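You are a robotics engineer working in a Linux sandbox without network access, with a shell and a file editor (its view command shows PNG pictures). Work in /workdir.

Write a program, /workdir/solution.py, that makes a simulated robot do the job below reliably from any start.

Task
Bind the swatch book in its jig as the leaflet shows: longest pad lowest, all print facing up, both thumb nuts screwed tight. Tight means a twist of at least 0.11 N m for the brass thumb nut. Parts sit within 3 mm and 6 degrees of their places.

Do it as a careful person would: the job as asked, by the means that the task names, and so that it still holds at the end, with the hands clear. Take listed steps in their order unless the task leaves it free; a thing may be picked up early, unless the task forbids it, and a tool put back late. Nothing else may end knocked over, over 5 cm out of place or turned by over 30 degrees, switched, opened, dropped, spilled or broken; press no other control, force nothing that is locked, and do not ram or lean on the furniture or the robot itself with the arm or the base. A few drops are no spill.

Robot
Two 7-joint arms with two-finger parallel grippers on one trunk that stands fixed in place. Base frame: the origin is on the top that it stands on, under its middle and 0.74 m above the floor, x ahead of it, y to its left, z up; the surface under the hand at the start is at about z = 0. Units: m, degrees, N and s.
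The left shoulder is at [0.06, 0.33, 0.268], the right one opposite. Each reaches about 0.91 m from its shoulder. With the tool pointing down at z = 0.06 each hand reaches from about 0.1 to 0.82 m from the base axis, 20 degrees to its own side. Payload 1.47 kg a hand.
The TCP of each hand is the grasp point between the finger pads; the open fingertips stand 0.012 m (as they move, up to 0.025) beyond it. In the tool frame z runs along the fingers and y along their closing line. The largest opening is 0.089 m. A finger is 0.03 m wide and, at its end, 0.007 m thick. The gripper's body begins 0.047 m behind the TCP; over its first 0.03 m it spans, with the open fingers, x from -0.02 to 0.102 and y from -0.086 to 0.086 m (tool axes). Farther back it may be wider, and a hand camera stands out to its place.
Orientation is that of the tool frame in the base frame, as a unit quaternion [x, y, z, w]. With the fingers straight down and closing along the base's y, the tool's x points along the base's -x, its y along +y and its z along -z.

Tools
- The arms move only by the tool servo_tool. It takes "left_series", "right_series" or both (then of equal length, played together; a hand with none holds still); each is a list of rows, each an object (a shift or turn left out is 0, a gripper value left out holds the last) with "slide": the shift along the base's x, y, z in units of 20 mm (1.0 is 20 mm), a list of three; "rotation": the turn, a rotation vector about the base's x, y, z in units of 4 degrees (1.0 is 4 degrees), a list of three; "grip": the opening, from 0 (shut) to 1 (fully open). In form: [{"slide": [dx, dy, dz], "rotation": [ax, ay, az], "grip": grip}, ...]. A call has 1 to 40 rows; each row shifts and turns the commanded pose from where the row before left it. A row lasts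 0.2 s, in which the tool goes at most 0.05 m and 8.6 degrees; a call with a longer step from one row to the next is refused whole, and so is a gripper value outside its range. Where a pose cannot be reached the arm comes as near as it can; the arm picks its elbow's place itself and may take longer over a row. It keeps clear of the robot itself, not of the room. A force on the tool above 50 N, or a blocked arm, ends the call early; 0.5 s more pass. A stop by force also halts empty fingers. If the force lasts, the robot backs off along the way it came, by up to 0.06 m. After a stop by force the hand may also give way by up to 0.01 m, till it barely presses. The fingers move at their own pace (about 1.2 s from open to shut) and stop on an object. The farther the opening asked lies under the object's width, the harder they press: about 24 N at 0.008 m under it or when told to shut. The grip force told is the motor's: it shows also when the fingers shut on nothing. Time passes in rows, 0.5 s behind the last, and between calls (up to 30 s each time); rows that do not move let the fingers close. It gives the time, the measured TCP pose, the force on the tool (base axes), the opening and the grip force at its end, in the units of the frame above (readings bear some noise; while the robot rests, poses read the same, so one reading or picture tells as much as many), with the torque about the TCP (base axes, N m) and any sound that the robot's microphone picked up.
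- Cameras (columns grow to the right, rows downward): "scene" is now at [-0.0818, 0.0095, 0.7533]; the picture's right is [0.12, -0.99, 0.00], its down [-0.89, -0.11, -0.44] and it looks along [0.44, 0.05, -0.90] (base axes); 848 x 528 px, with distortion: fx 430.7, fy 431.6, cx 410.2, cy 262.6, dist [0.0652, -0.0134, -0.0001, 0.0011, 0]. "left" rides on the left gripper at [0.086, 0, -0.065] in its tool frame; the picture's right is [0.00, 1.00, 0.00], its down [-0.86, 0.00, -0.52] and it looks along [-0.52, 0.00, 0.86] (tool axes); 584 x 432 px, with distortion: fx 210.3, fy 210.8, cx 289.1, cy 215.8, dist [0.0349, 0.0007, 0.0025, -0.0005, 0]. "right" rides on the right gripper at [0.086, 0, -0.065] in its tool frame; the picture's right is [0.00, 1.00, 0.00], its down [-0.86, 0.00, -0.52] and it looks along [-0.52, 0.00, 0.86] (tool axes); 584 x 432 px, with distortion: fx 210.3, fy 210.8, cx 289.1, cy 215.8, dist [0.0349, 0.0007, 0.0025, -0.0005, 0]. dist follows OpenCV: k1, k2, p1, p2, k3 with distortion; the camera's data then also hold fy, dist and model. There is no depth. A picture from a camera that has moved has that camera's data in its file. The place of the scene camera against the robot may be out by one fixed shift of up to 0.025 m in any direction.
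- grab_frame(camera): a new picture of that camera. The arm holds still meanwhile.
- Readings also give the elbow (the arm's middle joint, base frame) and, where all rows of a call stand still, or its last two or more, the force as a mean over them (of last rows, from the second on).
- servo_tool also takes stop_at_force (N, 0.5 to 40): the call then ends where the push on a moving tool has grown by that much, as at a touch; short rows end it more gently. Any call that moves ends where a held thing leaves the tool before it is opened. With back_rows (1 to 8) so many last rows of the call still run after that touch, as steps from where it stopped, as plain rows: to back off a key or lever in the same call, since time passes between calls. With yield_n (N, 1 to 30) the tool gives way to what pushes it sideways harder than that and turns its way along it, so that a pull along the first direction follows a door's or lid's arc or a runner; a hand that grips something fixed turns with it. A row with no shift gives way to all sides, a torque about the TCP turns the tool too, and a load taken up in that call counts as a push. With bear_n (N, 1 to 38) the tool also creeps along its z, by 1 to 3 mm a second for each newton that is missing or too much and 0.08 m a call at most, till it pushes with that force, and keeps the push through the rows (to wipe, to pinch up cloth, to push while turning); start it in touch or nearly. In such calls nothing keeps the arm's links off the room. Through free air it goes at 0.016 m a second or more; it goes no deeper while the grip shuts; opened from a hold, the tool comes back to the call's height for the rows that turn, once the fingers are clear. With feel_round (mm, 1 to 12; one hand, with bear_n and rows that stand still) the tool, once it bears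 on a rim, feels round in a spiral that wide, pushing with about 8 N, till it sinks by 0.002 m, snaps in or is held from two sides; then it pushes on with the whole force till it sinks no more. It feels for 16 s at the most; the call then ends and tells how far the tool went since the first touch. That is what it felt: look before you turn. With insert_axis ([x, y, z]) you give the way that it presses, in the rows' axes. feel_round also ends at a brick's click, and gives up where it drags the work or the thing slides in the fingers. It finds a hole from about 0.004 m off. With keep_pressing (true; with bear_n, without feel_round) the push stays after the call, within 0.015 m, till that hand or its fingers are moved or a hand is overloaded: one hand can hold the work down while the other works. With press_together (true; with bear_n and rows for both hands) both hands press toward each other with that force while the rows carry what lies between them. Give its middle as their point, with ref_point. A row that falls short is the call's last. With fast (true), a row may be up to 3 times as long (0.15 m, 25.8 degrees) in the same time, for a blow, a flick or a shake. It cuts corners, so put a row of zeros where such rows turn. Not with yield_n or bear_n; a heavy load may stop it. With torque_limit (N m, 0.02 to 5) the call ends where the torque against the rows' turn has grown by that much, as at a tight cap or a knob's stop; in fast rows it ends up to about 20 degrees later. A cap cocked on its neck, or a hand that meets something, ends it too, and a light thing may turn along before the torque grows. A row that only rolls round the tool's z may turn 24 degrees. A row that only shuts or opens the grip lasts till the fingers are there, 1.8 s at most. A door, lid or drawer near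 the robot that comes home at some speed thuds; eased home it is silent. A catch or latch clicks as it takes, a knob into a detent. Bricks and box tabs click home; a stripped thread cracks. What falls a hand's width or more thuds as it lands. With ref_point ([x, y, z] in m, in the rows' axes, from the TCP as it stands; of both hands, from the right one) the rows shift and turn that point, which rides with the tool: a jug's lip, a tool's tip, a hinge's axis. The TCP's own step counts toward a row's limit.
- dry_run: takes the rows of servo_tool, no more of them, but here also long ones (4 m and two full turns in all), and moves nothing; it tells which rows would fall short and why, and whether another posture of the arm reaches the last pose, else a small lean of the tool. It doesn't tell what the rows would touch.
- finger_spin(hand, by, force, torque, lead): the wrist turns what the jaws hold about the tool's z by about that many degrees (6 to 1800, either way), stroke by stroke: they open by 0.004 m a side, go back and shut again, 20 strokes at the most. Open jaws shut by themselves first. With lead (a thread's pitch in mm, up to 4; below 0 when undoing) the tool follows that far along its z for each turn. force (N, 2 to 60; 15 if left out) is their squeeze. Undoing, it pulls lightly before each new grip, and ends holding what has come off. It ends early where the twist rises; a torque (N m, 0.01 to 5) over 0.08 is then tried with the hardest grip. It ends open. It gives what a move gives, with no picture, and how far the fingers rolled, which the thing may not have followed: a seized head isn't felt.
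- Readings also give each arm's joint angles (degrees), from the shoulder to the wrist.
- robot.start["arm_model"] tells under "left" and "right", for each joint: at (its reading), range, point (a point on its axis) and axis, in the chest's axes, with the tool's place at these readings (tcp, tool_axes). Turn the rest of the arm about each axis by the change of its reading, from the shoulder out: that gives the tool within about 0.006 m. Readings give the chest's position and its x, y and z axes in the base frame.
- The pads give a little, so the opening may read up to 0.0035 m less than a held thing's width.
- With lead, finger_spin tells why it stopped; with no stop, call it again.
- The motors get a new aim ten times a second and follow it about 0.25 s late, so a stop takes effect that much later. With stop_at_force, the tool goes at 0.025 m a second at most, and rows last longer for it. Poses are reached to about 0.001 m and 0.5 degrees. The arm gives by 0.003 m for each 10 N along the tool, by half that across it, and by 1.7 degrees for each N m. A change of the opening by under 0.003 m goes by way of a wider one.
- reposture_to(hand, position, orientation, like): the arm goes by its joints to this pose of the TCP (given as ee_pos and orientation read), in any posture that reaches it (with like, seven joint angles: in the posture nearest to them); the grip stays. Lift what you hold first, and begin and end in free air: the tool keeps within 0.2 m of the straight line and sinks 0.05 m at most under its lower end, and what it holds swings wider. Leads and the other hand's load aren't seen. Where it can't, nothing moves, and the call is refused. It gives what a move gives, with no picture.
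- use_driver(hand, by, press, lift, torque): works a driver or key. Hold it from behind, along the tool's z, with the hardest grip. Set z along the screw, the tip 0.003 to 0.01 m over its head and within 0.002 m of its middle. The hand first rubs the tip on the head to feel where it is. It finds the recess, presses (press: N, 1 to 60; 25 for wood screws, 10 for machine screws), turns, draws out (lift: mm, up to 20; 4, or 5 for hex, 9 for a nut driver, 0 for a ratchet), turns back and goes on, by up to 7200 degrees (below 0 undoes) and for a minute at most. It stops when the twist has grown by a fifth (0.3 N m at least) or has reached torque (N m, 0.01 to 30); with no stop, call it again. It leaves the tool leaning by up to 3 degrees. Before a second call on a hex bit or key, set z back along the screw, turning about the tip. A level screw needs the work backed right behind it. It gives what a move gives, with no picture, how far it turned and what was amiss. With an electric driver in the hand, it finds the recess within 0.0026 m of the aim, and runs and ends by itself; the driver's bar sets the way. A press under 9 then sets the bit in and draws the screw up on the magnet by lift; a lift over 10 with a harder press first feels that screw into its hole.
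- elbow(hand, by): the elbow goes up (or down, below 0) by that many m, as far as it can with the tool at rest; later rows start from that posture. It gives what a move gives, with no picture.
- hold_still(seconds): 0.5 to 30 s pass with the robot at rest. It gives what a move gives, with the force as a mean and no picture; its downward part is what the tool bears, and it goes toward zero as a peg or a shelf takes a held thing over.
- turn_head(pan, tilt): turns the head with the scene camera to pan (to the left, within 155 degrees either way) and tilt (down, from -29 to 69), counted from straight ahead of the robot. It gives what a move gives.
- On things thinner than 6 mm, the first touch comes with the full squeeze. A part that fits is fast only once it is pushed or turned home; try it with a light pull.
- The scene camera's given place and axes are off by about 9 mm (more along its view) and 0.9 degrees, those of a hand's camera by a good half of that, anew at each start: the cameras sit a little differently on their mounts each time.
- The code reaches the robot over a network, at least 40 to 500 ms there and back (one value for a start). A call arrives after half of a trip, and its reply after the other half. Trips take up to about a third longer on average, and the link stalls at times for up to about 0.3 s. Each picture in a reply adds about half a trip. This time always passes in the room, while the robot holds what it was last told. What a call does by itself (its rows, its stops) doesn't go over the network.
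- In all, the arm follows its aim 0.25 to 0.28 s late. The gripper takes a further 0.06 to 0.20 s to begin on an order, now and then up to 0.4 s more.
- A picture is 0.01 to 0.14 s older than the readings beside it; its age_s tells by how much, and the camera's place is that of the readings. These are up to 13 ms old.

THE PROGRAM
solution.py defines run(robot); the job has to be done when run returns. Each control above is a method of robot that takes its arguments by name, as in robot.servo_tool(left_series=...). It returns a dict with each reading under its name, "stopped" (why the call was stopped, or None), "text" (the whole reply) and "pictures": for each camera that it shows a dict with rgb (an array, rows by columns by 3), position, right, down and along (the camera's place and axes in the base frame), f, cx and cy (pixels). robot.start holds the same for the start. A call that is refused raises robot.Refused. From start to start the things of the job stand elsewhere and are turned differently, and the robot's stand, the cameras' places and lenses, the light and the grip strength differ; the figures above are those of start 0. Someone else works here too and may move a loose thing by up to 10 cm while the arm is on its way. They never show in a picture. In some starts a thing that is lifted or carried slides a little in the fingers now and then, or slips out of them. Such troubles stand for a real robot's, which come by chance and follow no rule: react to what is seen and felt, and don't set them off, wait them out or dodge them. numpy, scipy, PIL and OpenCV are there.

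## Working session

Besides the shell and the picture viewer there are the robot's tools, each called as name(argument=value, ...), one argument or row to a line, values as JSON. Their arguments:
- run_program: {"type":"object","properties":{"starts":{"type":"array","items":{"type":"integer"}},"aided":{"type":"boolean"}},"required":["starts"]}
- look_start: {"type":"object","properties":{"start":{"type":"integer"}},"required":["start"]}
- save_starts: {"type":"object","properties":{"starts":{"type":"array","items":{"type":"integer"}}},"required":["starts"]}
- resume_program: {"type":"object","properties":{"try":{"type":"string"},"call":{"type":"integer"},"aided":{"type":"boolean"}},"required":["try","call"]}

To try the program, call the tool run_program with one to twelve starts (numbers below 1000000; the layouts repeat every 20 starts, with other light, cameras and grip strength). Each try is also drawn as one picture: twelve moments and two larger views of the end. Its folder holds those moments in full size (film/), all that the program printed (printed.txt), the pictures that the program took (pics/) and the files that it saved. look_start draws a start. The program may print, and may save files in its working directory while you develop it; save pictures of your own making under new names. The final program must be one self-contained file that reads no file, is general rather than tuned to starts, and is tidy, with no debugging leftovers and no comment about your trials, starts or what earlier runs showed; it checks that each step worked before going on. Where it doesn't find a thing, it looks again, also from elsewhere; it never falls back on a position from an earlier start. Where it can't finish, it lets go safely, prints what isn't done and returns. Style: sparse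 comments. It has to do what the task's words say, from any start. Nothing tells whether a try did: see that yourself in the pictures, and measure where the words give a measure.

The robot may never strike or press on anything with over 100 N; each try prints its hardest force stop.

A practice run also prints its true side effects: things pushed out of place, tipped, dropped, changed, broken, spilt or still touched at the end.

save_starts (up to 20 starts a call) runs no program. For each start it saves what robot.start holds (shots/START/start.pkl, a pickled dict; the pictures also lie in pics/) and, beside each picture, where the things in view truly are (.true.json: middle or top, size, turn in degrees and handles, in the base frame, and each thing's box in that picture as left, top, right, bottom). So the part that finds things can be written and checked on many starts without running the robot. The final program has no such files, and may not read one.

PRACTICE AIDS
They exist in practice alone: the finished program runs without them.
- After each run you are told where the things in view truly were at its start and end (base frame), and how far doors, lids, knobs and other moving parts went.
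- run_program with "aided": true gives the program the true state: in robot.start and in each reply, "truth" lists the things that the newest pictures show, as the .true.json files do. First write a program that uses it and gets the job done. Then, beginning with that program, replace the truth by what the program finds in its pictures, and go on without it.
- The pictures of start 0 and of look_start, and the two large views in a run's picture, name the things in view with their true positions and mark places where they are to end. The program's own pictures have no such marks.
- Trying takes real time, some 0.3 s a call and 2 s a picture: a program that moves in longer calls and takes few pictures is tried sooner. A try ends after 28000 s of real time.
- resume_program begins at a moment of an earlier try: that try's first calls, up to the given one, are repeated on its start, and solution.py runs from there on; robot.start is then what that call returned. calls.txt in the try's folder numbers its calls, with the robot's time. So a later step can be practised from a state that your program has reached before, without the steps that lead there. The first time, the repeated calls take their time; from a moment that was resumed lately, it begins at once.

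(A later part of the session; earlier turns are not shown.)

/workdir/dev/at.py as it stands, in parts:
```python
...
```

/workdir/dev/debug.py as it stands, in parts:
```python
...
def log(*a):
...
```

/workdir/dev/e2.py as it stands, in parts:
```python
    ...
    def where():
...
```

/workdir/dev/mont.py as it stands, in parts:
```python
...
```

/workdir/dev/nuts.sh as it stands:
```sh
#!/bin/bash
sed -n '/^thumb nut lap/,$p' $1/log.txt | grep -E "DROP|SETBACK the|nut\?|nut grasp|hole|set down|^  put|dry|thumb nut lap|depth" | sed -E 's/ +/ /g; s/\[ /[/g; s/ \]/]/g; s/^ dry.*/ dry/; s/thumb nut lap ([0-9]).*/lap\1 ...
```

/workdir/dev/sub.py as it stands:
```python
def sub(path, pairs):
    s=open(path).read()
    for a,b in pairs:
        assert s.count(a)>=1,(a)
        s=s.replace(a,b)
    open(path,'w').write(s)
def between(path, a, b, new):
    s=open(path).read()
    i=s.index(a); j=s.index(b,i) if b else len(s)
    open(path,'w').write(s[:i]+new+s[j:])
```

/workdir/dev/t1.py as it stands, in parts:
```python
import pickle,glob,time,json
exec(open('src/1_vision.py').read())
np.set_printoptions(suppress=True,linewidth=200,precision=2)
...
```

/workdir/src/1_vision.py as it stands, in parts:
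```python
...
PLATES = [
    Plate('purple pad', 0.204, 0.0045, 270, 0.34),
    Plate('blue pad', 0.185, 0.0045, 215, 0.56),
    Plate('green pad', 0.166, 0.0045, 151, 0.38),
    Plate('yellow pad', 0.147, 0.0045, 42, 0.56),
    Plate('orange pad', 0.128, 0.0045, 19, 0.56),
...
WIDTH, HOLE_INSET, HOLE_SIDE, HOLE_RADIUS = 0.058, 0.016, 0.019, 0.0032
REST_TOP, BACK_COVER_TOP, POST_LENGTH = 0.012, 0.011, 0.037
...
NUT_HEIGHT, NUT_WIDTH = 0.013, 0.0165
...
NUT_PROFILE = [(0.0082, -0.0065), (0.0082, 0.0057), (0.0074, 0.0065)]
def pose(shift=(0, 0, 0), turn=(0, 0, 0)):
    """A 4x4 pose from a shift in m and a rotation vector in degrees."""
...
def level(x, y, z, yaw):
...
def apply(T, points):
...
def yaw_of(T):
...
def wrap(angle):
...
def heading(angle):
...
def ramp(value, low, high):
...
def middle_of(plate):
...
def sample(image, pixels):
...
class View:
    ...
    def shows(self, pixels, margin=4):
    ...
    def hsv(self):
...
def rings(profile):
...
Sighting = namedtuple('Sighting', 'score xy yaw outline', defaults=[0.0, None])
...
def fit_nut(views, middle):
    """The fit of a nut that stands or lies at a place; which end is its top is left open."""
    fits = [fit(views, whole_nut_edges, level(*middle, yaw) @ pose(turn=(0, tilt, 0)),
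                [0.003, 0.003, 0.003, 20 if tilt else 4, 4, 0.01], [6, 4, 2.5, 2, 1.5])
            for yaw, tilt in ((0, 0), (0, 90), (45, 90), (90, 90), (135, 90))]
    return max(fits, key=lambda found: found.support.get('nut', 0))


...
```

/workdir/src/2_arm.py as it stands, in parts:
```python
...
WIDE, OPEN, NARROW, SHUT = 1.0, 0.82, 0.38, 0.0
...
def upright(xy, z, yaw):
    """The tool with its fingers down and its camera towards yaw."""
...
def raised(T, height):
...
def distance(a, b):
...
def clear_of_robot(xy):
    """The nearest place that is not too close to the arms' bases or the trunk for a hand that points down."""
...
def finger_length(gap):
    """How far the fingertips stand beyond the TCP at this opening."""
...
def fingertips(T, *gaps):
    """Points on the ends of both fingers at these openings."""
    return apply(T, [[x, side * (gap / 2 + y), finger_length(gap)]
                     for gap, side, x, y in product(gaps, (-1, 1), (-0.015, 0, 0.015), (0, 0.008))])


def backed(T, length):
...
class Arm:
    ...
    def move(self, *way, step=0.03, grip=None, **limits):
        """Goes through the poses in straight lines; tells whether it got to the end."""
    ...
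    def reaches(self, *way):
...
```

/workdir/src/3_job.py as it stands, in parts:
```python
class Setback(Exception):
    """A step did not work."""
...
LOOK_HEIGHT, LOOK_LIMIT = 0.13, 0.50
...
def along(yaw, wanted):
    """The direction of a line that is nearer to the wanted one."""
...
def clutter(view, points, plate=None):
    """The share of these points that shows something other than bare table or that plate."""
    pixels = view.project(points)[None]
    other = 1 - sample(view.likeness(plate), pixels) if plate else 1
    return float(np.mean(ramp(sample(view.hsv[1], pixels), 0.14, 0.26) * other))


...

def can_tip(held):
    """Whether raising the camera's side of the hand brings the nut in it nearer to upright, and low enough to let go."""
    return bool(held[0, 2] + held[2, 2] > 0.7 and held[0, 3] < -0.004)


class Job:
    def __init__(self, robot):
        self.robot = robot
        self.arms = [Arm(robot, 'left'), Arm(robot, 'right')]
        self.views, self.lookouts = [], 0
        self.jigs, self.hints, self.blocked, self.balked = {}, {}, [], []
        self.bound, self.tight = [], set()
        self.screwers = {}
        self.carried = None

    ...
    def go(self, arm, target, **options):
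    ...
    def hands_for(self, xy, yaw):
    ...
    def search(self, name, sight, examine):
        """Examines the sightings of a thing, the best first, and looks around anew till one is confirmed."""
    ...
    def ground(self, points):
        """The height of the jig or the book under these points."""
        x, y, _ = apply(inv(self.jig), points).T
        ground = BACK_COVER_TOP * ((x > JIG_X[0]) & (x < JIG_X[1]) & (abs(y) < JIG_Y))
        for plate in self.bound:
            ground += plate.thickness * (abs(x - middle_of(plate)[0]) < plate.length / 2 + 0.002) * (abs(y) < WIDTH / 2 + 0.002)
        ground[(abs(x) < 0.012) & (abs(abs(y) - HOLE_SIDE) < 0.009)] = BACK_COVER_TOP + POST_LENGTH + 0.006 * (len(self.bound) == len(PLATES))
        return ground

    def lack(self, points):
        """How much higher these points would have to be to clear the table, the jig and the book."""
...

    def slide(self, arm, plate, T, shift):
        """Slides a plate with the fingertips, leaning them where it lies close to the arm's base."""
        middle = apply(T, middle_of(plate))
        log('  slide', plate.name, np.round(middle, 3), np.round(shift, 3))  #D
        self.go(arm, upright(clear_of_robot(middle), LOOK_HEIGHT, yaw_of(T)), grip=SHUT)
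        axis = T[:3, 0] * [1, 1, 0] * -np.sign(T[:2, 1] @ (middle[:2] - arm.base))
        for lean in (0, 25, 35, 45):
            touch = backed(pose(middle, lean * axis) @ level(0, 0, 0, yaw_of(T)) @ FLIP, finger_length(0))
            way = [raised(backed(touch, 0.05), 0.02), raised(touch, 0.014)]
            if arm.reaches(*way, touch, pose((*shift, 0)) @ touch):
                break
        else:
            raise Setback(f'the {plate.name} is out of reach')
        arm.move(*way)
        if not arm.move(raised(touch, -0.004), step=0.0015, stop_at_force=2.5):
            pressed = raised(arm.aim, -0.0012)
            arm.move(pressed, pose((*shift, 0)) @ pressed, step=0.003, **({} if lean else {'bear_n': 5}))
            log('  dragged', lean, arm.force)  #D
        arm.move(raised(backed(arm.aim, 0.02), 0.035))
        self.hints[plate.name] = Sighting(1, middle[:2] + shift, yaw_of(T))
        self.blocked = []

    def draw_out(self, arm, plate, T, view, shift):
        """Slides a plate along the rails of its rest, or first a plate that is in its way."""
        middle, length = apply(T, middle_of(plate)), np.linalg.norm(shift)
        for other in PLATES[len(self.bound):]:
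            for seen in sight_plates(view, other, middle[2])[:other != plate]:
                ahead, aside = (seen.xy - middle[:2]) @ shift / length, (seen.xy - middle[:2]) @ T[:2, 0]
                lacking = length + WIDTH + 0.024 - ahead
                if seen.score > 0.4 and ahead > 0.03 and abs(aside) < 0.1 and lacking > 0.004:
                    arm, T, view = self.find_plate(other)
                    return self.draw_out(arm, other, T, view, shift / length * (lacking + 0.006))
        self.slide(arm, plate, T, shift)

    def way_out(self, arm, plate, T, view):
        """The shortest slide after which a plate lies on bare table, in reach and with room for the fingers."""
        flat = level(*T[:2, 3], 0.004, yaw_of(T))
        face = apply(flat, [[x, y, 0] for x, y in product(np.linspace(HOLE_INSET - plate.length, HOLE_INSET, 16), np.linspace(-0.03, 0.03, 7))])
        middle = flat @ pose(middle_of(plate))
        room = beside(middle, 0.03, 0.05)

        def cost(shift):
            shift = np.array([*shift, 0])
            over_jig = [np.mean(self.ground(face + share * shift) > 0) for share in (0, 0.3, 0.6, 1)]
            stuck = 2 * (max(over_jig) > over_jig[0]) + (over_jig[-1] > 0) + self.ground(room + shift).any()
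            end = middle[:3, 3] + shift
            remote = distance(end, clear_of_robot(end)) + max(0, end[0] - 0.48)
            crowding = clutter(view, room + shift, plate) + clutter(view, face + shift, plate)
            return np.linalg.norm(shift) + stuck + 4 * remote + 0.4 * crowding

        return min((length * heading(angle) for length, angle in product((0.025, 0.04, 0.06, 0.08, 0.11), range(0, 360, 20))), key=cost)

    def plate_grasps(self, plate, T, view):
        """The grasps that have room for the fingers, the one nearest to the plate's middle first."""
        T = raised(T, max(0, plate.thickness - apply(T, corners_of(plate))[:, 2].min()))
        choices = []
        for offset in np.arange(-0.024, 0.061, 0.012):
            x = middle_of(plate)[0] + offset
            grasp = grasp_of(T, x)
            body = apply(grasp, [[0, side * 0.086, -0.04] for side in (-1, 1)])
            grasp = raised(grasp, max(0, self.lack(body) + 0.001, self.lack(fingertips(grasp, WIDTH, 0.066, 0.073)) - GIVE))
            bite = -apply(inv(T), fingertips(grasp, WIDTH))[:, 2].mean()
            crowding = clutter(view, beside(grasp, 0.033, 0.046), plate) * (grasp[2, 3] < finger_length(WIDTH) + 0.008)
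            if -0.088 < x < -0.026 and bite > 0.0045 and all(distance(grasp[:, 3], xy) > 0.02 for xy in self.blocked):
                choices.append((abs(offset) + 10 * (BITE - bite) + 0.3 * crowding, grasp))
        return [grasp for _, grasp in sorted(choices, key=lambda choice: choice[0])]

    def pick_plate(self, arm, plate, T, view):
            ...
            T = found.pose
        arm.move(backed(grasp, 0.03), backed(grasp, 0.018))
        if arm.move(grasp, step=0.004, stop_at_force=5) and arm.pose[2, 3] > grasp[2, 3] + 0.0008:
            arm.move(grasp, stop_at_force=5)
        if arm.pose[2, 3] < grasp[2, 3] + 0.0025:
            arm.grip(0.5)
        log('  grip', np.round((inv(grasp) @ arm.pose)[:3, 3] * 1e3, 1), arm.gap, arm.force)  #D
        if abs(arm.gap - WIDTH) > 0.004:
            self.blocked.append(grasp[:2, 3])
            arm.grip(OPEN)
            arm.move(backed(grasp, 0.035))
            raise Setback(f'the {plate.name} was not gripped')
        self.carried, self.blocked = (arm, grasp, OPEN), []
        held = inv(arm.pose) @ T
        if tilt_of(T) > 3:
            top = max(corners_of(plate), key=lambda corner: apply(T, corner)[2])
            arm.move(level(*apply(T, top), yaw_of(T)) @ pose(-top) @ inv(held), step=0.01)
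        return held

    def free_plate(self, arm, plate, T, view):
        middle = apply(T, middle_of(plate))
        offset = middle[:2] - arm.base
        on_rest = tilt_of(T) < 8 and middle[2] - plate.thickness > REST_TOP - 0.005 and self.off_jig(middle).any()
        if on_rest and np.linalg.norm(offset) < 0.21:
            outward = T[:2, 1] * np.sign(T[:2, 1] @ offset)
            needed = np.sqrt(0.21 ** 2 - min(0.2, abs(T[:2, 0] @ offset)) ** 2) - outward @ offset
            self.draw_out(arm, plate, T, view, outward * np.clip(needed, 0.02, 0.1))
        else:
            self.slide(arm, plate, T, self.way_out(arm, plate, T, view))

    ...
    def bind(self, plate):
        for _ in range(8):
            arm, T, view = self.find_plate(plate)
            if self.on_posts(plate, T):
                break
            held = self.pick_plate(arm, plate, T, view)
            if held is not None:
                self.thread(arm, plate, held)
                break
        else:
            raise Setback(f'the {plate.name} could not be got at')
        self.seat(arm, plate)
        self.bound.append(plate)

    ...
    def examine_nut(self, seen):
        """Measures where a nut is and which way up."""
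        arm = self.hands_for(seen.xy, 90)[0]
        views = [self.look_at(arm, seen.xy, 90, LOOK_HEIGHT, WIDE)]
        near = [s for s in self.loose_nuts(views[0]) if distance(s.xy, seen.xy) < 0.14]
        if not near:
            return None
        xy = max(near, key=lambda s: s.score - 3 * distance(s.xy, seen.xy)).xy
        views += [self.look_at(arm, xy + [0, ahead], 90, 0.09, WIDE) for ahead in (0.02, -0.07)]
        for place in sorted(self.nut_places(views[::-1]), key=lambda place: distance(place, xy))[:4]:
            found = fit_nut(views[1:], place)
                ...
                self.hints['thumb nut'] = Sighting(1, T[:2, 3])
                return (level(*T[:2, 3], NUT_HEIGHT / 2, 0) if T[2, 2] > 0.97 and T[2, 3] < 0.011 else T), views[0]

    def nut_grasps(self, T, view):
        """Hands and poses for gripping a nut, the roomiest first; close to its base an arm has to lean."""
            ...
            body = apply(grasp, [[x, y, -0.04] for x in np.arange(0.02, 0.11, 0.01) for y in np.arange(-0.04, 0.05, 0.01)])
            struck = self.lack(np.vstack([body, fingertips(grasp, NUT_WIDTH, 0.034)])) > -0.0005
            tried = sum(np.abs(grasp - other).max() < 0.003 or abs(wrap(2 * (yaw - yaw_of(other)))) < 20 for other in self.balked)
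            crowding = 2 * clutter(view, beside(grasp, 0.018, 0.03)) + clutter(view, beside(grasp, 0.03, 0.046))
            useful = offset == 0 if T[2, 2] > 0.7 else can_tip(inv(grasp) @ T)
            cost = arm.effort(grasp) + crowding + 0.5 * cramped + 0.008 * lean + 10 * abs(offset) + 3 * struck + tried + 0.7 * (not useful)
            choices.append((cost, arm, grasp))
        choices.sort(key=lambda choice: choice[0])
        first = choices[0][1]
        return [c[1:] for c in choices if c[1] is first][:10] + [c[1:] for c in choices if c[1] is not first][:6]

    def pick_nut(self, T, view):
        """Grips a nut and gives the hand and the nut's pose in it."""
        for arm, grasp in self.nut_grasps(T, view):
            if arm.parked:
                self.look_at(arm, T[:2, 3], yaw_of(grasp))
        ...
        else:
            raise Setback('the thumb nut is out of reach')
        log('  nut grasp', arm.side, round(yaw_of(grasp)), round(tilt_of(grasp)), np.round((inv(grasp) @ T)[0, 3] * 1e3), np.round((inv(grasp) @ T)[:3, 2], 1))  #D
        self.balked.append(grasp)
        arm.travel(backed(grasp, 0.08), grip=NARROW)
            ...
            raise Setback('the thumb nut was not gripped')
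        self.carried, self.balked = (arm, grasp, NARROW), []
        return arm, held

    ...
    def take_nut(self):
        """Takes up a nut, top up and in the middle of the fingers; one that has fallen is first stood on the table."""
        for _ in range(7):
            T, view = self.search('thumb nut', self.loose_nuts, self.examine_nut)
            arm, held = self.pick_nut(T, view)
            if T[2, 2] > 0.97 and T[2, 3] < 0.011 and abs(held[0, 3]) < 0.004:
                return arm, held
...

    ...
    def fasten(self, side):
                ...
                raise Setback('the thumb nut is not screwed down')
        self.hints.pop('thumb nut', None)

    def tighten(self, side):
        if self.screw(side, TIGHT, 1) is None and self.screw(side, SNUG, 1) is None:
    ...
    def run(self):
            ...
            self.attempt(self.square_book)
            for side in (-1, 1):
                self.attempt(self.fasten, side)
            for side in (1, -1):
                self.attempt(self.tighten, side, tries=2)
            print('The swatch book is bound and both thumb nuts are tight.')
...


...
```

```bash
cd /workdir; grep -n "stopped" runs/027_start13/log.txt | tail -14 | cut -c1-70; grep -n -A8 "G\|nut grasp left 0 24" runs/027_start16/log.txt | grep -A8 -m1 "nut grasp left 0 24" | cut -c1-200; grep -n "stopped" runs/027_start16/log.txt | tail -8 | cut -c1-150
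```

```text
125:    right 381.7 [ 0.415  -0.1838  0.0363] [-0.6 -0.6  1.6] ['stopp
133:    right 401.2 [ 0.4254 -0.1739  0.0364] [-0.5  0.6  0.3] ['stopp
141:    right 425.1 [ 0.4127 -0.1839  0.0365] [ 0.3 -0.3  2. ] ['stopp
149:    right 444.9 [ 0.4244 -0.1744  0.0363] [-0.2 -0.3  0.8] ['stopp
157:    right 468.8 [ 0.4151 -0.1844  0.0367] [ 0.1 -0.5  0.7] ['stopp
165:    right 493.0 [ 0.4193 -0.1732  0.0364] [ 0.1 -0.2  0.8] ['stopp
173:    right 516.9 [ 0.4153 -0.1839  0.0362] [-0.4  0.5  2.2] ['stopp
181:    right 536.4 [ 0.4216 -0.1736  0.0364] [ 0.1 -0.3  0.2] ['stopp
189:    right 560.3 [ 0.4143 -0.1825  0.0363] [-0.2  0.3  0.8] ['stopp
197:    right 584.0 [ 0.4208 -0.174   0.0367] [0.2 0.1 0.2] ['stopped 
205:    right 608.0 [ 0.4146 -0.1835  0.0364] [ 0.2 -0.3  0.2] ['stopp
213:    right 632.2 [ 0.4221 -0.1733  0.0366] [1.  0.2 0. ] ['stopped 
221:    right 656.0 [ 0.415  -0.1841  0.0361] [ 0.3 -0.4  0.2] ['stopp
229:    right 675.6 [ 0.4214 -0.1734  0.0363] [ 0.1 -0.6  1.4] ['stopp
255:  nut grasp left 0 24 0.0 [-0.4  0.  -0.9]
256-  nut [305.9   7.9  48. ] [2.6 1.7] 0.0 nu0.69
257-  nut [308.    8.3  48.1] [2.6 1.7] 0.0 nu0.53
258-  nut [307.3   8.   48.2] [2.6 1.7] 0.0 nu0.57
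259-  set down [0.34  0.123 0.032] -30 24 0.14
260-    left 1079.0 [0.3199 0.0077 0.0946] [1.1 0.2 1. ] ['stopped in row 3 (left hand): the held thing left the tool; the commanded pose is now the measured one']
261-SETBACK the thumb nut slipped out of the fingers
262-thumb nut lap 0 1 [0.32  0.008] 0
263-  nut? [301.  10.  53.] [303.3   9.5  49.1] -98 3 nu0.76
99:    right 309.0 [ 0.3105 -0.0167  0.0659] [-0.9 -0.9  1.1] ['stopped in row 4 (right hand): the force on the tool changed by as much as was asked; 
101:    right 310.2 [ 0.3108 -0.0162  0.066 ] [-1.3 -0.6  0.9] ['stopped in row 3 (right hand): the force on the tool changed by as much as was asked;
103:    right 311.5 [ 0.3107 -0.0164  0.0657] [-1.6 -2.2  2.7] ['stopped in row 3 (right hand): the force on the tool changed by as much as was asked;
109:    right 325.9 [ 0.3098 -0.0108  0.0655] [-0.2 -0.3  0.7] ['stopped in row 14 (right hand): the force on the tool changed by as much as was asked
211:    right 863.2 [0.3283 0.0101 0.0692] [ 0.3  0.  -0.3] ['stopped: the twist at the wrist rose to the torque asked for']
223:    right 928.3 [ 0.4737 -0.0255  0.0356] [-0.6  0.3  0.6] ['stopped in row 4 (right hand): the force on the tool changed by as much as was asked;
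260:    left 1079.0 [0.3199 0.0077 0.0946] [1.1 0.2 1. ] ['stopped in row 3 (left hand): the held thing left the tool; the commanded pose is now the m
356:    left 1491.1 [0.3034 0.0199 0.0798] [-0.9  1.  -0.2] ['stopped in row 4 (left hand): the force on the tool changed by as much as was asked; the
```

```bash
cd /workdir; python3 dev/at.py runs/027_start13 2 373 373+1 373+2 373+3 >/dev/null; cp v/a.png v/b.png; python3 dev/at.py runs/027_start16 3 1058 1058+1 1058+3 1058+4 1079 1079+2
```

```text
runs/027_start16/pics/652_left.png ['597', '1066.4', 's']
runs/027_start16/pics/656_left.png ['601', '1072.0', 's']
runs/027_start16/pics/660_left.png ['605', '1075.7', 's']
runs/027_start16/pics/669_right.png ['614', '1091.2', 's']
runs/027_start16/pics/669_right.png ['614', '1091.2', 's']
runs/027_start16/pics/673_right.png ['618', '1094.9', 's']
```

View /workdir/v/b.png

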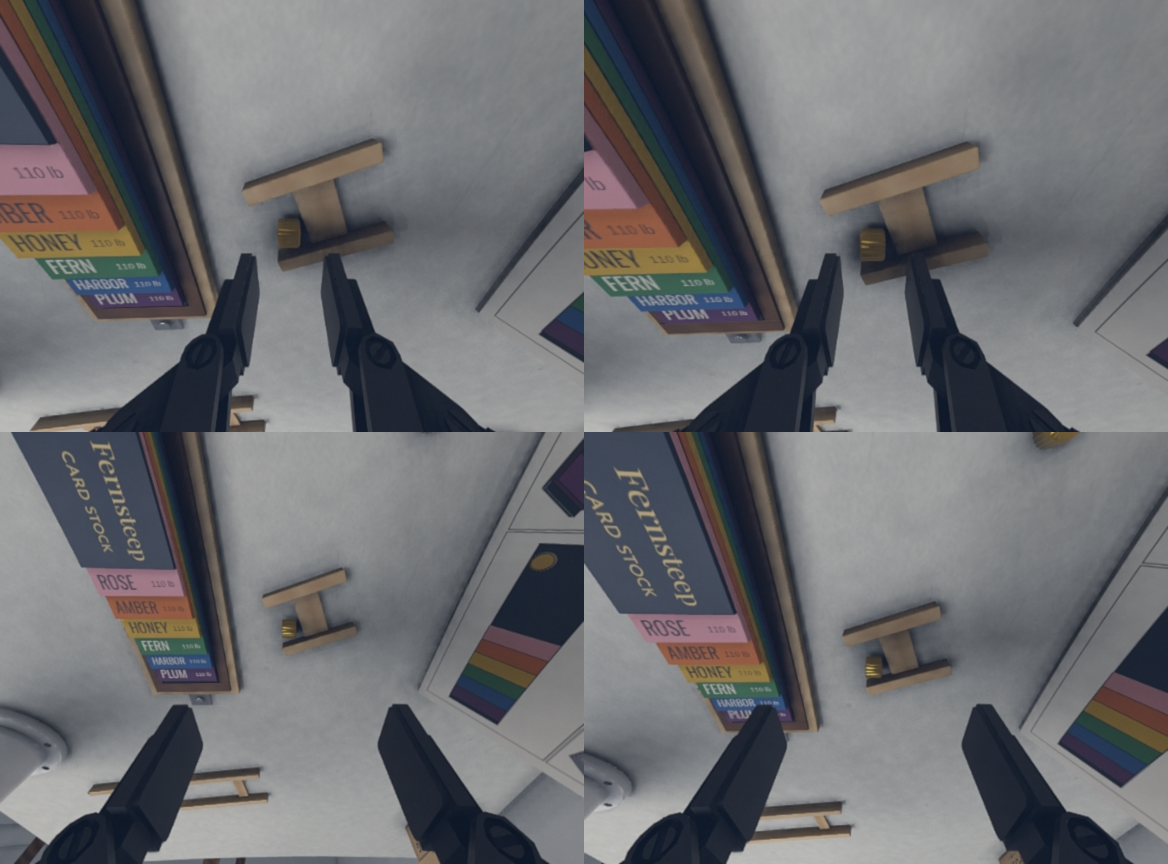

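View /workdir/v/a.png

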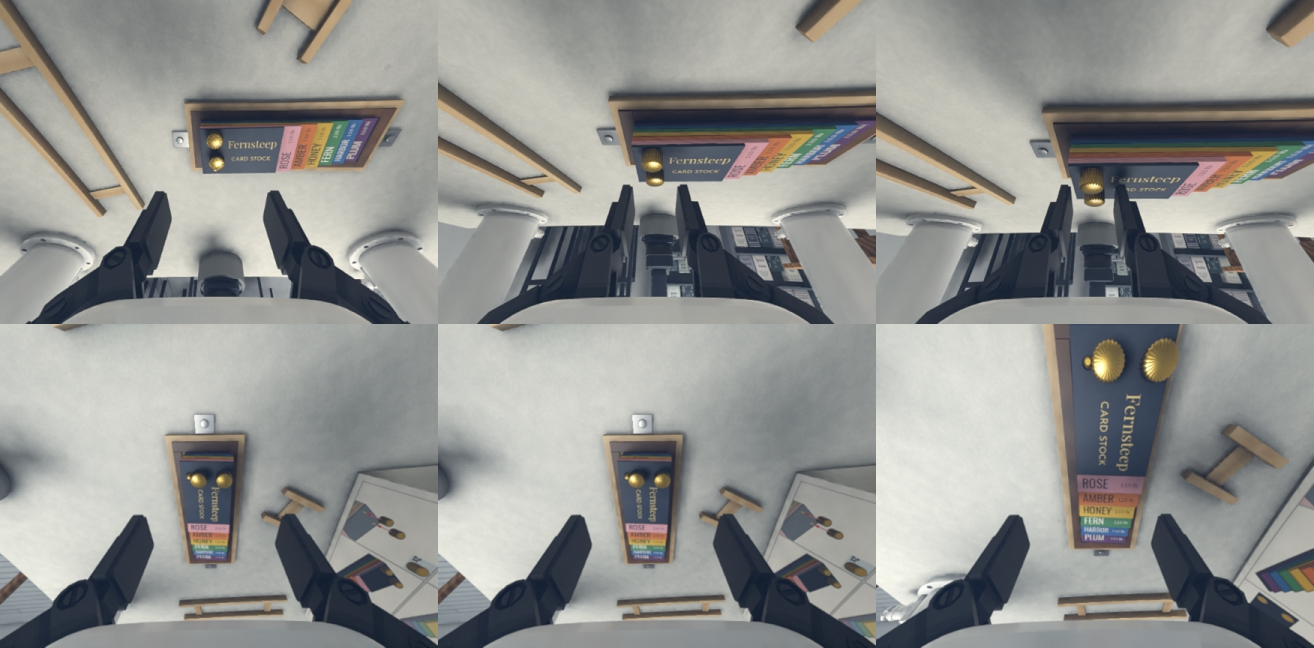

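```bash
cd /workdir; python3 - <<'E'
import sys; sys.path.insert(0,'dev')
from sub import *
sub('src/1_vision.py',[("[0.003, 0.003, 0.003, 20 if tilt else 4, 4, 0.01], [6, 4, 2.5, 2, 1.5])","[0.003, 0.003, 0.003, 20, 12, 0.01], [6, 4, 4, 2.5, 2, 1.5])")])
sub('src/2_arm.py',[("product(gaps, (-1, 1), (-0.015, 0, 0.015), (0, 0.008))","product(gaps, (-1, 1), np.linspace(-0.015, 0.015, 7), (0, 0.004, 0.008))")])
between('src/3_job.py',"    def slide(self, arm, plate, T, shift):","    def draw_out(",'''    def slide(self, arm, name, spot, shift):
        """Slides a thing with the fingertips on a spot of its top, leaning them where that is close to the arm's base."""
        point, yaw = spot[:3, 3], yaw_of(spot)
        log('  slide', name, np.round(point, 3), np.round(shift, 3))  #D
        self.go(arm, upright(clear_of_robot(point), LOOK_HEIGHT, yaw), grip=SHUT)
        axis = np.array([*heading(yaw), 0]) * -np.sign(heading(yaw + 90) @ (point[:2] - arm.base))
        for lean in (0, 25, 35, 45):
            touch = backed(pose(point, lean * axis) @ upright((0, 0), 0, yaw), finger_length(0))
            way = [raised(backed(touch, 0.05), 0.02), raised(touch, 0.014)]
            if arm.reaches(*way, touch, pose((*shift, 0)) @ touch):
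                break
        else:
            raise Setback(f'the {name} is out of reach')
        arm.move(*way)
        if not arm.move(raised(touch, -0.004), step=0.0015, stop_at_force=2.5):
            pressed = raised(arm.aim, -0.0012)
            arm.move(pressed, pose((*shift, 0)) @ pressed, step=0.003, **({} if lean else {'bear_n': 5}))
            log('  dragged', lean, arm.force)  #D
        arm.move(raised(backed(arm.aim, 0.02), 0.035))
        self.hints[name] = Sighting(1, point[:2] + shift, yaw)
        self.balked = []

''')
sub('src/3_job.py',[
("        self.slide(arm, plate, T, shift)\n","        self.slide(arm, plate.name, T @ pose(middle_of(plate)), shift)\n"),
("self.slide(arm, plate, T, self.way_out(arm, plate, T, view))","self.slide(arm, plate.name, T @ pose(middle_of(plate)), self.way_out(plate, T, view))"),
("def way_out(self, arm, plate, T, view):","def way_out(self, plate, T, view):"),
("self.jigs, self.hints, self.blocked, self.balked = {}, {}, [], []","self.jigs, self.hints, self.balked = {}, {}, []"),
("all(distance(grasp[:, 3], xy) > 0.02 for xy in self.blocked)","all(distance(grasp[:, 3], other[:, 3]) > 0.02 for other in self.balked)"),
("self.blocked.append(grasp[:2, 3])","self.balked.append(grasp)"),
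("self.carried, self.blocked =","self.carried, self.balked ="),
("self.bound, self.tight = [], set()","self.bound, self.fastened, self.tight = [], set(), set()"),
("""        ground[(abs(x) < 0.012) & (abs(abs(y) - HOLE_SIDE) < 0.009)] = BACK_COVER_TOP + POST_LENGTH + 0.006 * (len(self.bound) == len(PLATES))
""","""        for side in (-1, 1):
            radius, height = (0.01, self.stack + NUT_HEIGHT) if side in self.fastened else (0.0045, POST_LENGTH)
            ground[np.hypot(x, y - side * HOLE_SIDE) < radius] = BACK_COVER_TOP + height
"""),
("        self.hints.pop('thumb nut', None)\n","        self.hints.pop('thumb nut', None)\n        self.fastened.add(side)\n"),
("""    return float(np.mean(ramp(sample(view.hsv[1], pixels), 0.14, 0.26) * other))""",
 """    return float(np.mean(np.where(view.shows(pixels), ramp(sample(view.hsv[1], pixels), 0.14, 0.26) * other, 0.5)))"""),
("""                return (level(*T[:2, 3], NUT_HEIGHT / 2, 0) if T[2, 2] > 0.97 and T[2, 3] < 0.011 else T), views[0]""",
 """                return (level(*T[:2, 3], NUT_HEIGHT / 2, 0) if stands(T) else T), views[2]"""),
("if T[2, 2] > 0.97 and T[2, 3] < 0.011 and abs(held[0, 3]) < 0.004:","if stands(T) and abs(held[0, 3]) < 0.004:"),
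("def can_tip(held):",'''def stands(nut):
    return nut[2, 2] > 0.95 and nut[2, 3] < NUT_HEIGHT / 2 + 0.0045


def can_tip(held):'''),
("""            struck = self.lack(np.vstack([body, fingertips(grasp, NUT_WIDTH, 0.034)])) > -0.0005
            tried = sum(np.abs(grasp - other).max() < 0.003 or abs(wrap(2 * (yaw - yaw_of(other)))) < 20 for other in self.balked)
""","""            fingers = [fingertips(backed(grasp, length), NUT_WIDTH, 0.034) for length in (0, 0.007, 0.015)]
            if self.lack(np.vstack([body, *fingers])) > -0.0005:
                continue
            tried = sum(abs(wrap(2 * (yaw - yaw_of(other)))) < 70 for other in self.balked)
"""),
(" + 3 * struck + tried"," + tried"),
("""        first = choices[0][1]
        return [c[1:] for c in choices if c[1] is first][:10] + [c[1:] for c in choices if c[1] is not first][:6]
""","""        first = choices and choices[0][1]
        return [c[1:] for c in choices if c[1] is first][:10] + [c[1:] for c in choices if c[1] is not first][:6]

    def free_nut(self, T, view):
        \"\"\"Draws a nut out of a corner in which the fingers have no room.\"\"\"
        rim = apply(T, rings(NUT_PROFILE))[:, 2]
        lane = np.array([[x, y, 0] for x, y in product(np.linspace(0.011, 0.045, 10), np.linspace(-0.007, 0.007, 5))])

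        def cost(yaw):
            points = apply(level(*T[:3, 3], yaw), lane)
            steps = self.ground(points) - rim.min()
            remote = distance(points[-1], clear_of_robot(points[-1])) + max(0, points[-1, 0] - 0.48)
            return clutter(view, points) + 3 * np.mean((steps > 0.003) | (steps < -0.015)) + 10 * remote

        yaw = min(range(0, 360, 15), key=cost)
        spot = level(*(T[:2, 3] - 0.006 * heading(yaw)), rim.max(), along(yaw, 45))
        self.slide(self.hands_for(T[:2, 3], yaw_of(spot))[0], 'thumb nut', spot, 0.035 * heading(yaw))
"""),
("""        \"\"\"Grips a nut and gives the hand and the nut's pose in it.\"\"\"
        for arm, grasp in self.nut_grasps(T, view):
""","""        \"\"\"Grips a nut and gives the hand and the nut's pose in it, or nothing where it first had to be slid.\"\"\"
        for arm, grasp in self.nut_grasps(T, view) if len(self.balked) < 2 else ():
"""),
("""            raise Setback('the thumb nut is out of reach')
""","""            return self.free_nut(T, view)
"""),
("""            arm, held = self.pick_nut(T, view)
            if stands(T)""","""            picked = self.pick_nut(T, view)
            if not picked:
                continue
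            arm, held = picked
            if stands(T)"""),
("for _ in range(7):\n            T, view = self.search('thumb nut'","for _ in range(8):\n            T, view = self.search('thumb nut'"),
])
E
sed -i 's/set down|/set down|slide|/' dev/nuts.sh; grep -n blocked src/*.py; ./build.sh dev/nutchaos.py
```

```text
(no output)
```

run_program(
  starts=[13,16,14],
  aided=true,
)

```text
start 13: the program ran to its end; ended at 1458 s after 904 calls; force stops 0; side effects: none; picture: runs/028_start13/film.png
truly, at the start (base frame, m): purple card pad middle [0.245, -0.466, 0.014], turned -83.0 degrees; blue card pad middle [0.414, 0.188, 0.014], turned -82.0 degrees; green card pad middle [0.236, 0.163, 0.014], turned -82.0 degrees; yellow card pad middle [0.335, -0.455, 0.014], turned -83.0 degrees; orange card pad middle [0.325, 0.176, 0.014], turned -82.0 degrees; pink card pad middle [0.156, -0.478, 0.014], turned -83.0 degrees; front cover middle [0.433, -0.161, 0.014], turned -71.0 degrees; brass thumb nut middle [0.355, -0.299, 0.007], turned -139.0 degrees; brass thumb nut middle [0.5, -0.033, 0.007], turned 61.0 degrees; card rest middle [0.325, 0.176, 0.006], turned -82.0 degrees; back cover middle [0.31, -0.13, 0.028], turned -90.0 degrees; cover rest middle [0.433, -0.161, 0.006], turned -71.0 degrees; leaflet middle [0.664, -0.048, 0.133], turned -92.0 degrees; card rest middle [0.245, -0.466, 0.006], turned -83.0 degrees
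truly, at the end (base frame, m): purple card pad middle [0.345, -0.121, 0.016], turned -88.0 degrees; blue card pad middle [0.345, -0.111, 0.021], turned -88.0 degrees; green card pad middle [0.344, -0.101, 0.025], turned -88.0 degrees; yellow card pad middle [0.344, -0.092, 0.029], turned -88.0 degrees; orange card pad middle [0.343, -0.083, 0.034], turned -88.0 degrees; pink card pad middle [0.342, -0.073, 0.038], turned -88.0 degrees; front cover middle [0.342, -0.064, 0.042], turned -88.0 degrees; brass thumb nut middle [0.353, -0.06, 0.052], turned 16.0 degrees; brass thumb nut middle [0.361, -0.034, 0.05], turned -147.0 degrees; card rest middle [0.246, -0.464, 0.006], turned -81.0 degrees
Setback: the pink pad slipped out of the fingers
Setback: the front cover sits badly in the fingers
Setback: the hand met something at the thumb nut
Setback: the hand met something at the thumb nut
Setback: the hand met something at the thumb nut
Setback: the thumb nut slipped out of the fingers
Setback: the hand met something at the thumb nut
Setback: the thumb nut slipped out of the fingers
Setback: the hand met something at the thumb nut
Setback: the thumb nut has moved
Setback: the thumb nut slipped out of the fingers
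Setback: the thumb nut was not found
Stopped: the thumb nut was not found. Not done: tightening 2 of the 2 thumb nuts.

start 16: the program ran to its end; ended at 1279 s after 691 calls; force stops 0; side effects: none; picture: runs/028_start16/film.png
truly, at the start (base frame, m): purple card pad middle [0.361, -0.387, 0.014], turned -86.0 degrees; blue card pad middle [0.396, 0.219, 0.014], turned -78.0 degrees; green card pad middle [0.22, 0.181, 0.014], turned -78.0 degrees; yellow card pad middle [0.451, -0.381, 0.014], turned -86.0 degrees; orange card pad middle [0.308, 0.2, 0.014], turned -78.0 degrees; pink card pad middle [0.272, -0.394, 0.014], turned -86.0 degrees; front cover middle [0.442, -0.075, 0.014], turned -118.0 degrees; brass thumb nut middle [0.124, -0.008, 0.007], turned -81.0 degrees; brass thumb nut middle [0.409, -0.2, 0.007], turned 115.0 degrees; cover rest middle [0.442, -0.075, 0.006], turned -118.0 degrees; card rest middle [0.308, 0.2, 0.006], turned -78.0 degrees; leaflet middle [0.63, -0.209, 0.133], turned -85.0 degrees; back cover middle [0.31, -0.08, 0.028], turned -90.0 degrees; card rest middle [0.361, -0.387, 0.006], turned -86.0 degrees; cover board carton middle [0.7, 0.36, 0.045], turned -88.0 degrees
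truly, at the end (base frame, m): purple card pad middle [0.311, -0.076, 0.013], turned -90.0 degrees; blue card pad middle [0.311, -0.067, 0.018], turned -90.0 degrees; green card pad middle [0.311, -0.058, 0.022], turned -90.0 degrees; yellow card pad middle [0.311, -0.049, 0.027], turned -89.0 degrees; orange card pad middle [0.311, -0.039, 0.031], turned -89.0 degrees; pink card pad middle [0.31, -0.03, 0.036], turned -89.0 degrees; front cover middle [0.311, -0.02, 0.039], turned -89.0 degrees; brass thumb nut middle [0.291, 0.009, 0.047], turned 146.0 degrees; brass thumb nut middle [0.329, 0.009, 0.047], turned 35.0 degrees; card rest middle [0.361, -0.387, 0.006], turned -86.0 degrees
Setback: the purple pad slipped out of the fingers
Setback: the front cover slipped out of the fingers
The swatch book is bound and both thumb nuts are tight.

start 14: the program ran to its end; ended at 1496 s after 906 calls; force stops 0; side effects: none; picture: runs/028_start14/film.png
truly, at the start (base frame, m): purple card pad middle [0.233, -0.542, 0.014], turned -118.0 degrees; blue card pad middle [0.36, 0.033, 0.014], turned -112.0 degrees; green card pad middle [0.193, 0.1, 0.014], turned -112.0 degrees; yellow card pad middle [0.312, -0.585, 0.014], turned -118.0 degrees; orange card pad middle [0.276, 0.066, 0.014], turned -112.0 degrees; pink card pad middle [0.153, -0.5, 0.014], turned -118.0 degrees; front cover middle [0.471, -0.26, 0.014], turned -91.0 degrees; brass thumb nut middle [0.457, -0.173, 0.007], turned -98.0 degrees; brass thumb nut middle [0.389, -0.155, 0.007], turned 131.0 degrees; card rest middle [0.276, 0.066, 0.006], turned -112.0 degrees; leaflet middle [0.636, -0.261, 0.133], turned -91.0 degrees; cover rest middle [0.471, -0.26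, 0.006], turned -91.0 degrees; back cover middle [0.31, -0.23, 0.028], turned -90.0 degrees; cover board carton middle [0.7, 0.21, 0.045], turned -88.0 degrees; card rest middle [0.233, -0.542, 0.006], turned -118.0 degrees
truly, at the end (base frame, m): purple card pad middle [0.312, -0.226, 0.013], turned -89.0 degrees; blue card pad middle [0.312, -0.216, 0.018], turned -89.0 degrees; green card pad middle [0.312, -0.207, 0.022], turned -89.0 degrees; yellow card pad middle [0.312, -0.198, 0.027], turned -89.0 degrees; orange card pad middle [0.312, -0.188, 0.031], turned -89.0 degrees; pink card pad middle [0.311, -0.179, 0.036], turned -89.0 degrees; front cover middle [0.311, -0.17, 0.039], turned -89.0 degrees; brass thumb nut middle [0.33, -0.14, 0.047], turned 64.0 degrees; brass thumb nut middle [0.292, -0.14, 0.047], turned 110.0 degrees; card rest middle [0.233, -0.542, 0.006], turned -118.0 degrees
Setback: the hand met something at the thumb nut
Setback: the hand met something at the thumb nut
Setback: the hand met something at the thumb nut
Setback: the hand met something at the thumb nut
Setback: there is no place to turn the thumb nut over
Setback: the thumb nut has moved
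The swatch book is bound and both thumb nuts are tight.
```

```bash
cd /workdir; dev/nuts.sh runs/028_start13 1500 | tail -n +2 | sed -E 's/hole [^|]*\|//g; s/\| put[^|]*//g' | cut -c1-1000; echo; dev/nuts.sh runs/028_start14 2100 | grep SETB | sed -E 's/hole [^|]*\|//g; s/\| put[^|]*//g' | cut -c1-1100;  dev/nuts.sh runs/028_start16 90 | cut -c1-90; grep -B3 -A3 "sits badly" runs/028_start13/log.txt | cut -c1-200
```

```text
DROP 0 [([410, -179, 8], [-139, -100], -129.0, 90), ([500, -33, 7], [7, -190], 61.0, 0)] |lap0 | ? [409.3 -179 8.9] 141 89 nu0.85 |  G right 51 0 11.0 [-0 1 0] |SETBACK the hand met something at the thumb nut |lap0 | ? [409.2 -178.9 9.2] -38 88 nu0.88 |  G right -38 0 -7.0 [1 0 0] |SETBACK the hand met something at the thumb nut |lap0 | ? [409.1 -178.8 9.3] 141 87 nu0.87 |  slide thumb nut [0.413 -0.183 0.018] [-0.025 0.025] |lap0 | ? [391.9 -160.5 8.8] -40 89 nu0.90 |  G right -40 0 -7.0 [1 0 -0] |SETBACK the hand met something at the thumb nut |lap0 | ? [391.7 -160 9.9] -40 89 nu0.77 |  G right 50 0 -0.0 [-0 1 0] | set down [0.36 -0.341 0.031] -10 0 0.2 |lap0 | ? [360.2 -341.6 7.5] 80 85 nu0.80 |  G right -100 0 -7.0 [1 0 -0.1] | set down [0.41 -0.374 0.027] 50 60 0.18 |SETBACK the thumb nut slipped out of the fingers |lap0 | ? [382.2 -411.4 8.9] 39 89 nu0.72 |  G right -141 0 -7.0 [1 0 -0] |SETBACK the hand met something at the thumb nut |lap0 | ? [382.2 -411.9 8] 40 89 nu0.74 |  G 
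DROP 1 [([336, -98, 47], [-58, -26], -63.0, 0), ([500, -33, 7], [7, -190], 61.0, 0)] |lap0 | ? [335.4 -97.2 49.7] 90 4 nu0.70 |  G right 60 0 0.0 [0.1 -0 -1] | set down [0.42 -0.247 0.03] 90 0 0.37 |lap0 | ? [420.1 -249.7 6.8] 139 2 nu0.91 |  G right 90 0 0.0 [0 0 -1] |
DROP 2 [([370, -141, 7], [-101, -60], -26.0, 0), ([500, -33, 7], [7, -190], 61.0, 0)] |lap0 | ? [369.4 -141.5 8] 52 4 nu0.87 |  G right 0 24 0.0 [-0.4 0 -0.9] |SETBACK the thumb nut has moved |lap0 | ? [369.4 -142 6.9] 51 7 nu0.94 |  G right 0 24 0.0 [-0.4 0 -0.9] |
DROP 3 [([319, -57, 47], [-17, -9], 51.0, 0), ([500, -33, 7], [7, -190], 61.0, 0)] |lap0 | ? [318.2 -55.8 50.4] -58 4 nu0.49 |lap0 |lap0 | ? [500.2 -33.5 7.3] 171 2 nu0.90 |  G right 150 0 0.0 [0 0 -1] |
DROP 4 [([319, -57, 47], [-17, -9], 51.0, 0), ([375, -49, 7], [-9, -65], -35.0, 0)] |lap0 | ? [375.5 -50 6.9] 143 2 nu0.86 |  G right 0 12 -0.0 [-0.2 0 -1] | nut depth [-0.61 0.25 -1.9] [0.3 -0.5 0.7] | nut depth [-0.61 0.25 -1.9] [0.3 -0.5 0.7] |lap0 |lap0 |lap0 | ? [360 15.9 19.1] -2 89 nu0.33 | ? [345.3 14.5 6.3] -141 2 nu1.00 |  G left 60 0 -7.0 [0 0 1] | set down [0.413 0.017 0.027] -60 60 0.11 |lap0 | ? [398.3 -46.9 3.8] 101 88 nu0.77 |  slide thumb nut [0.398 -0.053 0.012] [0 0.035] |lap0 | ? [398.3 -16.7 7.2] 102 85 nu0.81 |  G right -78 0 -7.0 [1 -0 -0.1] | set down [0.445 -0.05 0.027] 72 60 0.14 |lap0 | ? [448.6 -41.7 7] 55 8 nu0.91 |  G right 120 0 0.0 [0 0 -1] |
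DROP 0 [([308, -51, 47], [-11, 2], -175.0, 0), ([329, -41, 47], [-1, -19], -148.0, 0)] |lap0 | ? [307.7 -51.4 48.2] -117 7 nu0.80 |  G right 30 24 0.0 [-0.5 0.1 -0.9] | set down [0.42 -0.07 0.031] 90 24 0.22 |SETBACK the thumb nut slipped out of the fingers |lap0 |lap0 |lap0 |lap0 | ? [347.9 -156.7 29.9] -83 30 nu0.29 | ? [313.7 -89.2 20.9] 22 89 nu0.47 | ? [319.9 -165.9 32.1] -81 13 nu0.21 |lap1 |lap1 | ? [325.3 -153 35.1] 93 76 nu0.52 |lap1 |lap1 | ? [313.9 -88 18.9] 102 87 nu0.51 | ? [328.5 -156.3 37.2] 3 88 nu0.22 |lap2 |lap2 | ? [336.3 -50.6 36.2] 137 82 nu0.38 | ? [313.2 -89.9 19.9] 20 86 nu0.47 | ? [322.2 -165 32] -1 88 nu0.25 |lap2 |lap2 |lap3 |lap3 |lap3 | ? [356.9 -60.8 19.4] 111 87 nu0.38 |lap3 | ? [314.7 -88 19.5] 102 88 nu0.50 |lap4 |lap4 |lap4 | ? [314.6 -87.2 23.6] 28 85 nu0.49 |lap4 |SETBACK the thumb nut was not found |


DROP 1 [([382, -156, 7], [-16, -72], -44.0, 180), ([399, -154, 7], [-14, -89], 136.0, 0)] |lap0 | ? [388.4 -156.1 7.1] 58 87 nu0.42 | ? [398.7 -154.4 6.8] 88 10 nu0.86 |  G right 150 0 0.0 [0 0 -1] |SETBACK the hand met something at the thumb nut |lap0 | ? [389.4 -154.7 11.6] 83 9 nu0.34 | ? [398.5 -154.1 7.3] 24 4 nu0.91 |  G right 30 0 0.0 [-0 0 -1] |
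DROP 2 [([378, -163, 8], [-23, -68], -90.0, 90), ([385, -143, 7], [-3, -75], -9.0, 180)] |lap0 |lap0 |lap0 |lap0 | ? [323.4 -263.9 25.8] -89 32 nu0.63 |  slide thumb nut [0.319 -0.26 0.035] [0.025 -0.025] |lap0 | ? [377.9 -162.3 10] -1 88 nu0.82 |  G right -1 0 -11.0 [1 0 -0] |SETBACK the hand met something at the thumb nut |lap0 | ? [385 -142.8 7.9] 113 2 nu1.00 |  G right 60 0 -7.0 [-0 0 1] | set down [0.45 -0.17 0.027] 91 60 0.2 |lap0 | ? [448.7 -160.4 7.8] 90 84 nu0.86 |  G right 90 0 -7.0 [1 -0 0.1] | set down [0.42 -0.214 0.028] 90 60 0.25 |lap0 | ? [420.3 -204.1 6.5] 83 10 nu0.91 |  G right 90 0 0.0 [0 0 -1] |
DROP 4 [([378, -163, 8], [-23, -68], -90.0, 90), ([380, -195, 8], [-55, -70], 88.0, 90)] |lap0 | ? [377.5 -162.6 8.5] -2 88 nu0.87 |  G right 178 0 0.0 [1 0 -0] |SETBACK the hand met something at the thumb nut |lap0 | ? [377.7 -162.4 8.9] -2 89 nu0.83 |  G right 178 0 0.0 [1 -0 -0] |SETBACK the hand met something at the thumb nut |lap0 | ? [377.4 -162.5 8.7] 0 87 nu0.83 |  slide thumb nut [0.373 -0.167 0.017] [0.025 0.025] |lap0 | ? [394.5 -146.7 9.3] 0 90 nu0.85 |  G right 180 0 -7.0 [1 -0 0] | set down [0.45 -0.16 0.028] 90 60 0.21 |lap0 | ? [451.1 -150.5 6.5] 79 10 nu0.90 |  G right 120 0 0.0 [0 0 -1] | nut depth [0.75 -0.56 -0.37] [-1.5 -1.8 5.1] | nut depth [-0.13 1.63 -3.47] [0.7 -1.8 0] |lap0 |lap0 | ? [380.1 -195.1 9.1] -1 89 nu0.83 |  G right -1 0 -7.0 [-1 0 -0] | set down [0.42 -0.188 0.031] 89 0 0.27 |lap0 | ? [415.2 -195.8 7.2] 90 87 nu0.80 |  G right -90 0 -7.0 [1 -0 -0.1] | set down [0.412 -0.349 0.027] 60 60 0.25 |lap0 | ? [416.4 -339.3 6.4] 76 11 nu0.96 |  G right 90 0 0.0 [0 0 -1] |
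DROP 0 [([328, -140, 47], [0, -18], 64.0, 0), ([386, -259, 8], [-119, -76], 98.0, 90)] |lap0 | ? [385.3 -258.8 9.2] 6 86 nu0.85 |  G left -174 0 -7.0 [1 0 -0.1] | dry | dry | dry | dry | dry | dry | dry | dry | dry | dry | dry | dry | dry | dry | dry | dry | dry | dry | dry | dry |SETBACK there is no place to turn the thumb nut over |lap0 | ? [386.4 -259.7 8.6] 6 88 nu0.77 |  G right 6 0 -7.0 [1 -0 0] | set down [0.408 -0.387 0.028] 36 60 0.21 |lap0 | ? [416.3 -381.5 7.1] 141 3 nu1.00 |  G right -120 0 -7.0 [0 -0 1] | set down [0.378 -0.435 0.028] 30 60 0.14 |lap0 | ? [385.3 -427.9 8.4] 22 82 nu0.80 |  G right 22 0 -7.0 [1 -0 0.1] | set down [0.406 -0.485 0.029] 22 60 0.15 |lap0 | ? [417.4 -482.9 7.1] 161 3 nu0.86 |  G right 90 0 0.0 [0 0 -1] |
DROP 2 [([328, -140, 47], [0, -18], 64.0, 0), ([325, -223, 46], [-83, -15], -53.0, 11)] |lap0 | ? [325 -226 52.2] 91 79 nu0.51 |lap0 |lap0 |lap0 |lap1 | ? [325 -224.4 49.3] 92 7 nu0.69 |  G right 60 24 0.0 [-0.3 -0.1 -0.9] |SETBACK the thumb nut has moved |lap0 | ? [325 -223.2 46.5] -136 4 nu0.81 |  G right 120 0 0.0 [-0 -0.1 -1] | set down [0.45 -0.339 0.03] -90 0 0.35 |lap0 | ? [452 -339.1 7] 137 4 nu0.86 |  G right -120 0 0.0 [0 0 -1] |
lap0 |lap0 | ? [123.1 -7.1 7.9] -40 13 nu0.73 | hole [1.73, 2.09] | G left -90 12 -0.0 [-0
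DROP 0 [([202, -14, 7], [-24, 108], -16.0, 0), ([409, -200, 7], [-210, -99], 115.0, 0)] |l
DROP 1 [([229, -8, 8], [-18, 81], 86.0, 90), ([409, -200, 7], [-210, -99], 115.0, 0)] |lap
DROP 2 [([380, -106, 8], [-116, -70], 154.0, 90), ([409, -200, 7], [-210, -99], 115.0, 0)]
DROP 3 [([444, -117, 8], [-127, -134], 147.0, 90), ([409, -200, 7], [-210, -99], 115.0, 0)
DROP 4 [([444, -117, 8], [-127, -134], 147.0, 90), ([403, -167, 7], [-177, -93], 125.0, 0)
DROP 0 [([314, -26, 47], [-36, -4], -40.0, 0), ([329, 9, 47], [-1, -19], 35.0, 0)] |lap0 |
DROP 1 [([331, -48, 47], [-58, -21], 53.0, 0), ([329, 9, 47], [-1, -19], 35.0, 0)] |lap0 |
DROP 2 [([398, -116, 7], [-126, -88], 60.0, 0), ([329, 9, 47], [-1, -19], 35.0, 0)] |lap0 
DROP 3 [([375, -89, 7], [-99, -65], 66.0, 0), ([329, 9, 47], [-1, -19], 35.0, 0)] |lap0 | 
DROP 4 [([369, -79, 7], [-89, -59], 83.0, 0), ([329, 9, 47], [-1, -19], 35.0, 0)] |lap0 | 

  lowered [-0.1 -0.4 39.3] he1.00 ho0.23 si1.00 ta0.94
  held [  1.9   0.1 -16.4] [ 0.2 -0.  -0. ] off [ 2.2 -0.1 71. ] he1.00 ho0.85 si0.94 ta1.00 0.0578
  held [ -1.7   0.1 -17. ] [ 0.2 -0.8 -0.1] off [-2.  -0.5 49.4] he1.00 ho0.17 si0.97 ta1.00 0.0578
SETBACK the front cover sits badly in the fingers
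front cover lap 0 1 [ 0.433 -0.162] 109
  hover1 [ 424.8 -136.5   15.9] [ 0.6 -0.5] 108.8 he1.00 ho0.60 si0.90 ta1.00
  hover2 [ 424.6 -136.4   14.9] [-0.2  0.4] 108.8 he1.00 ho0.85 si0.94 ta1.00
```

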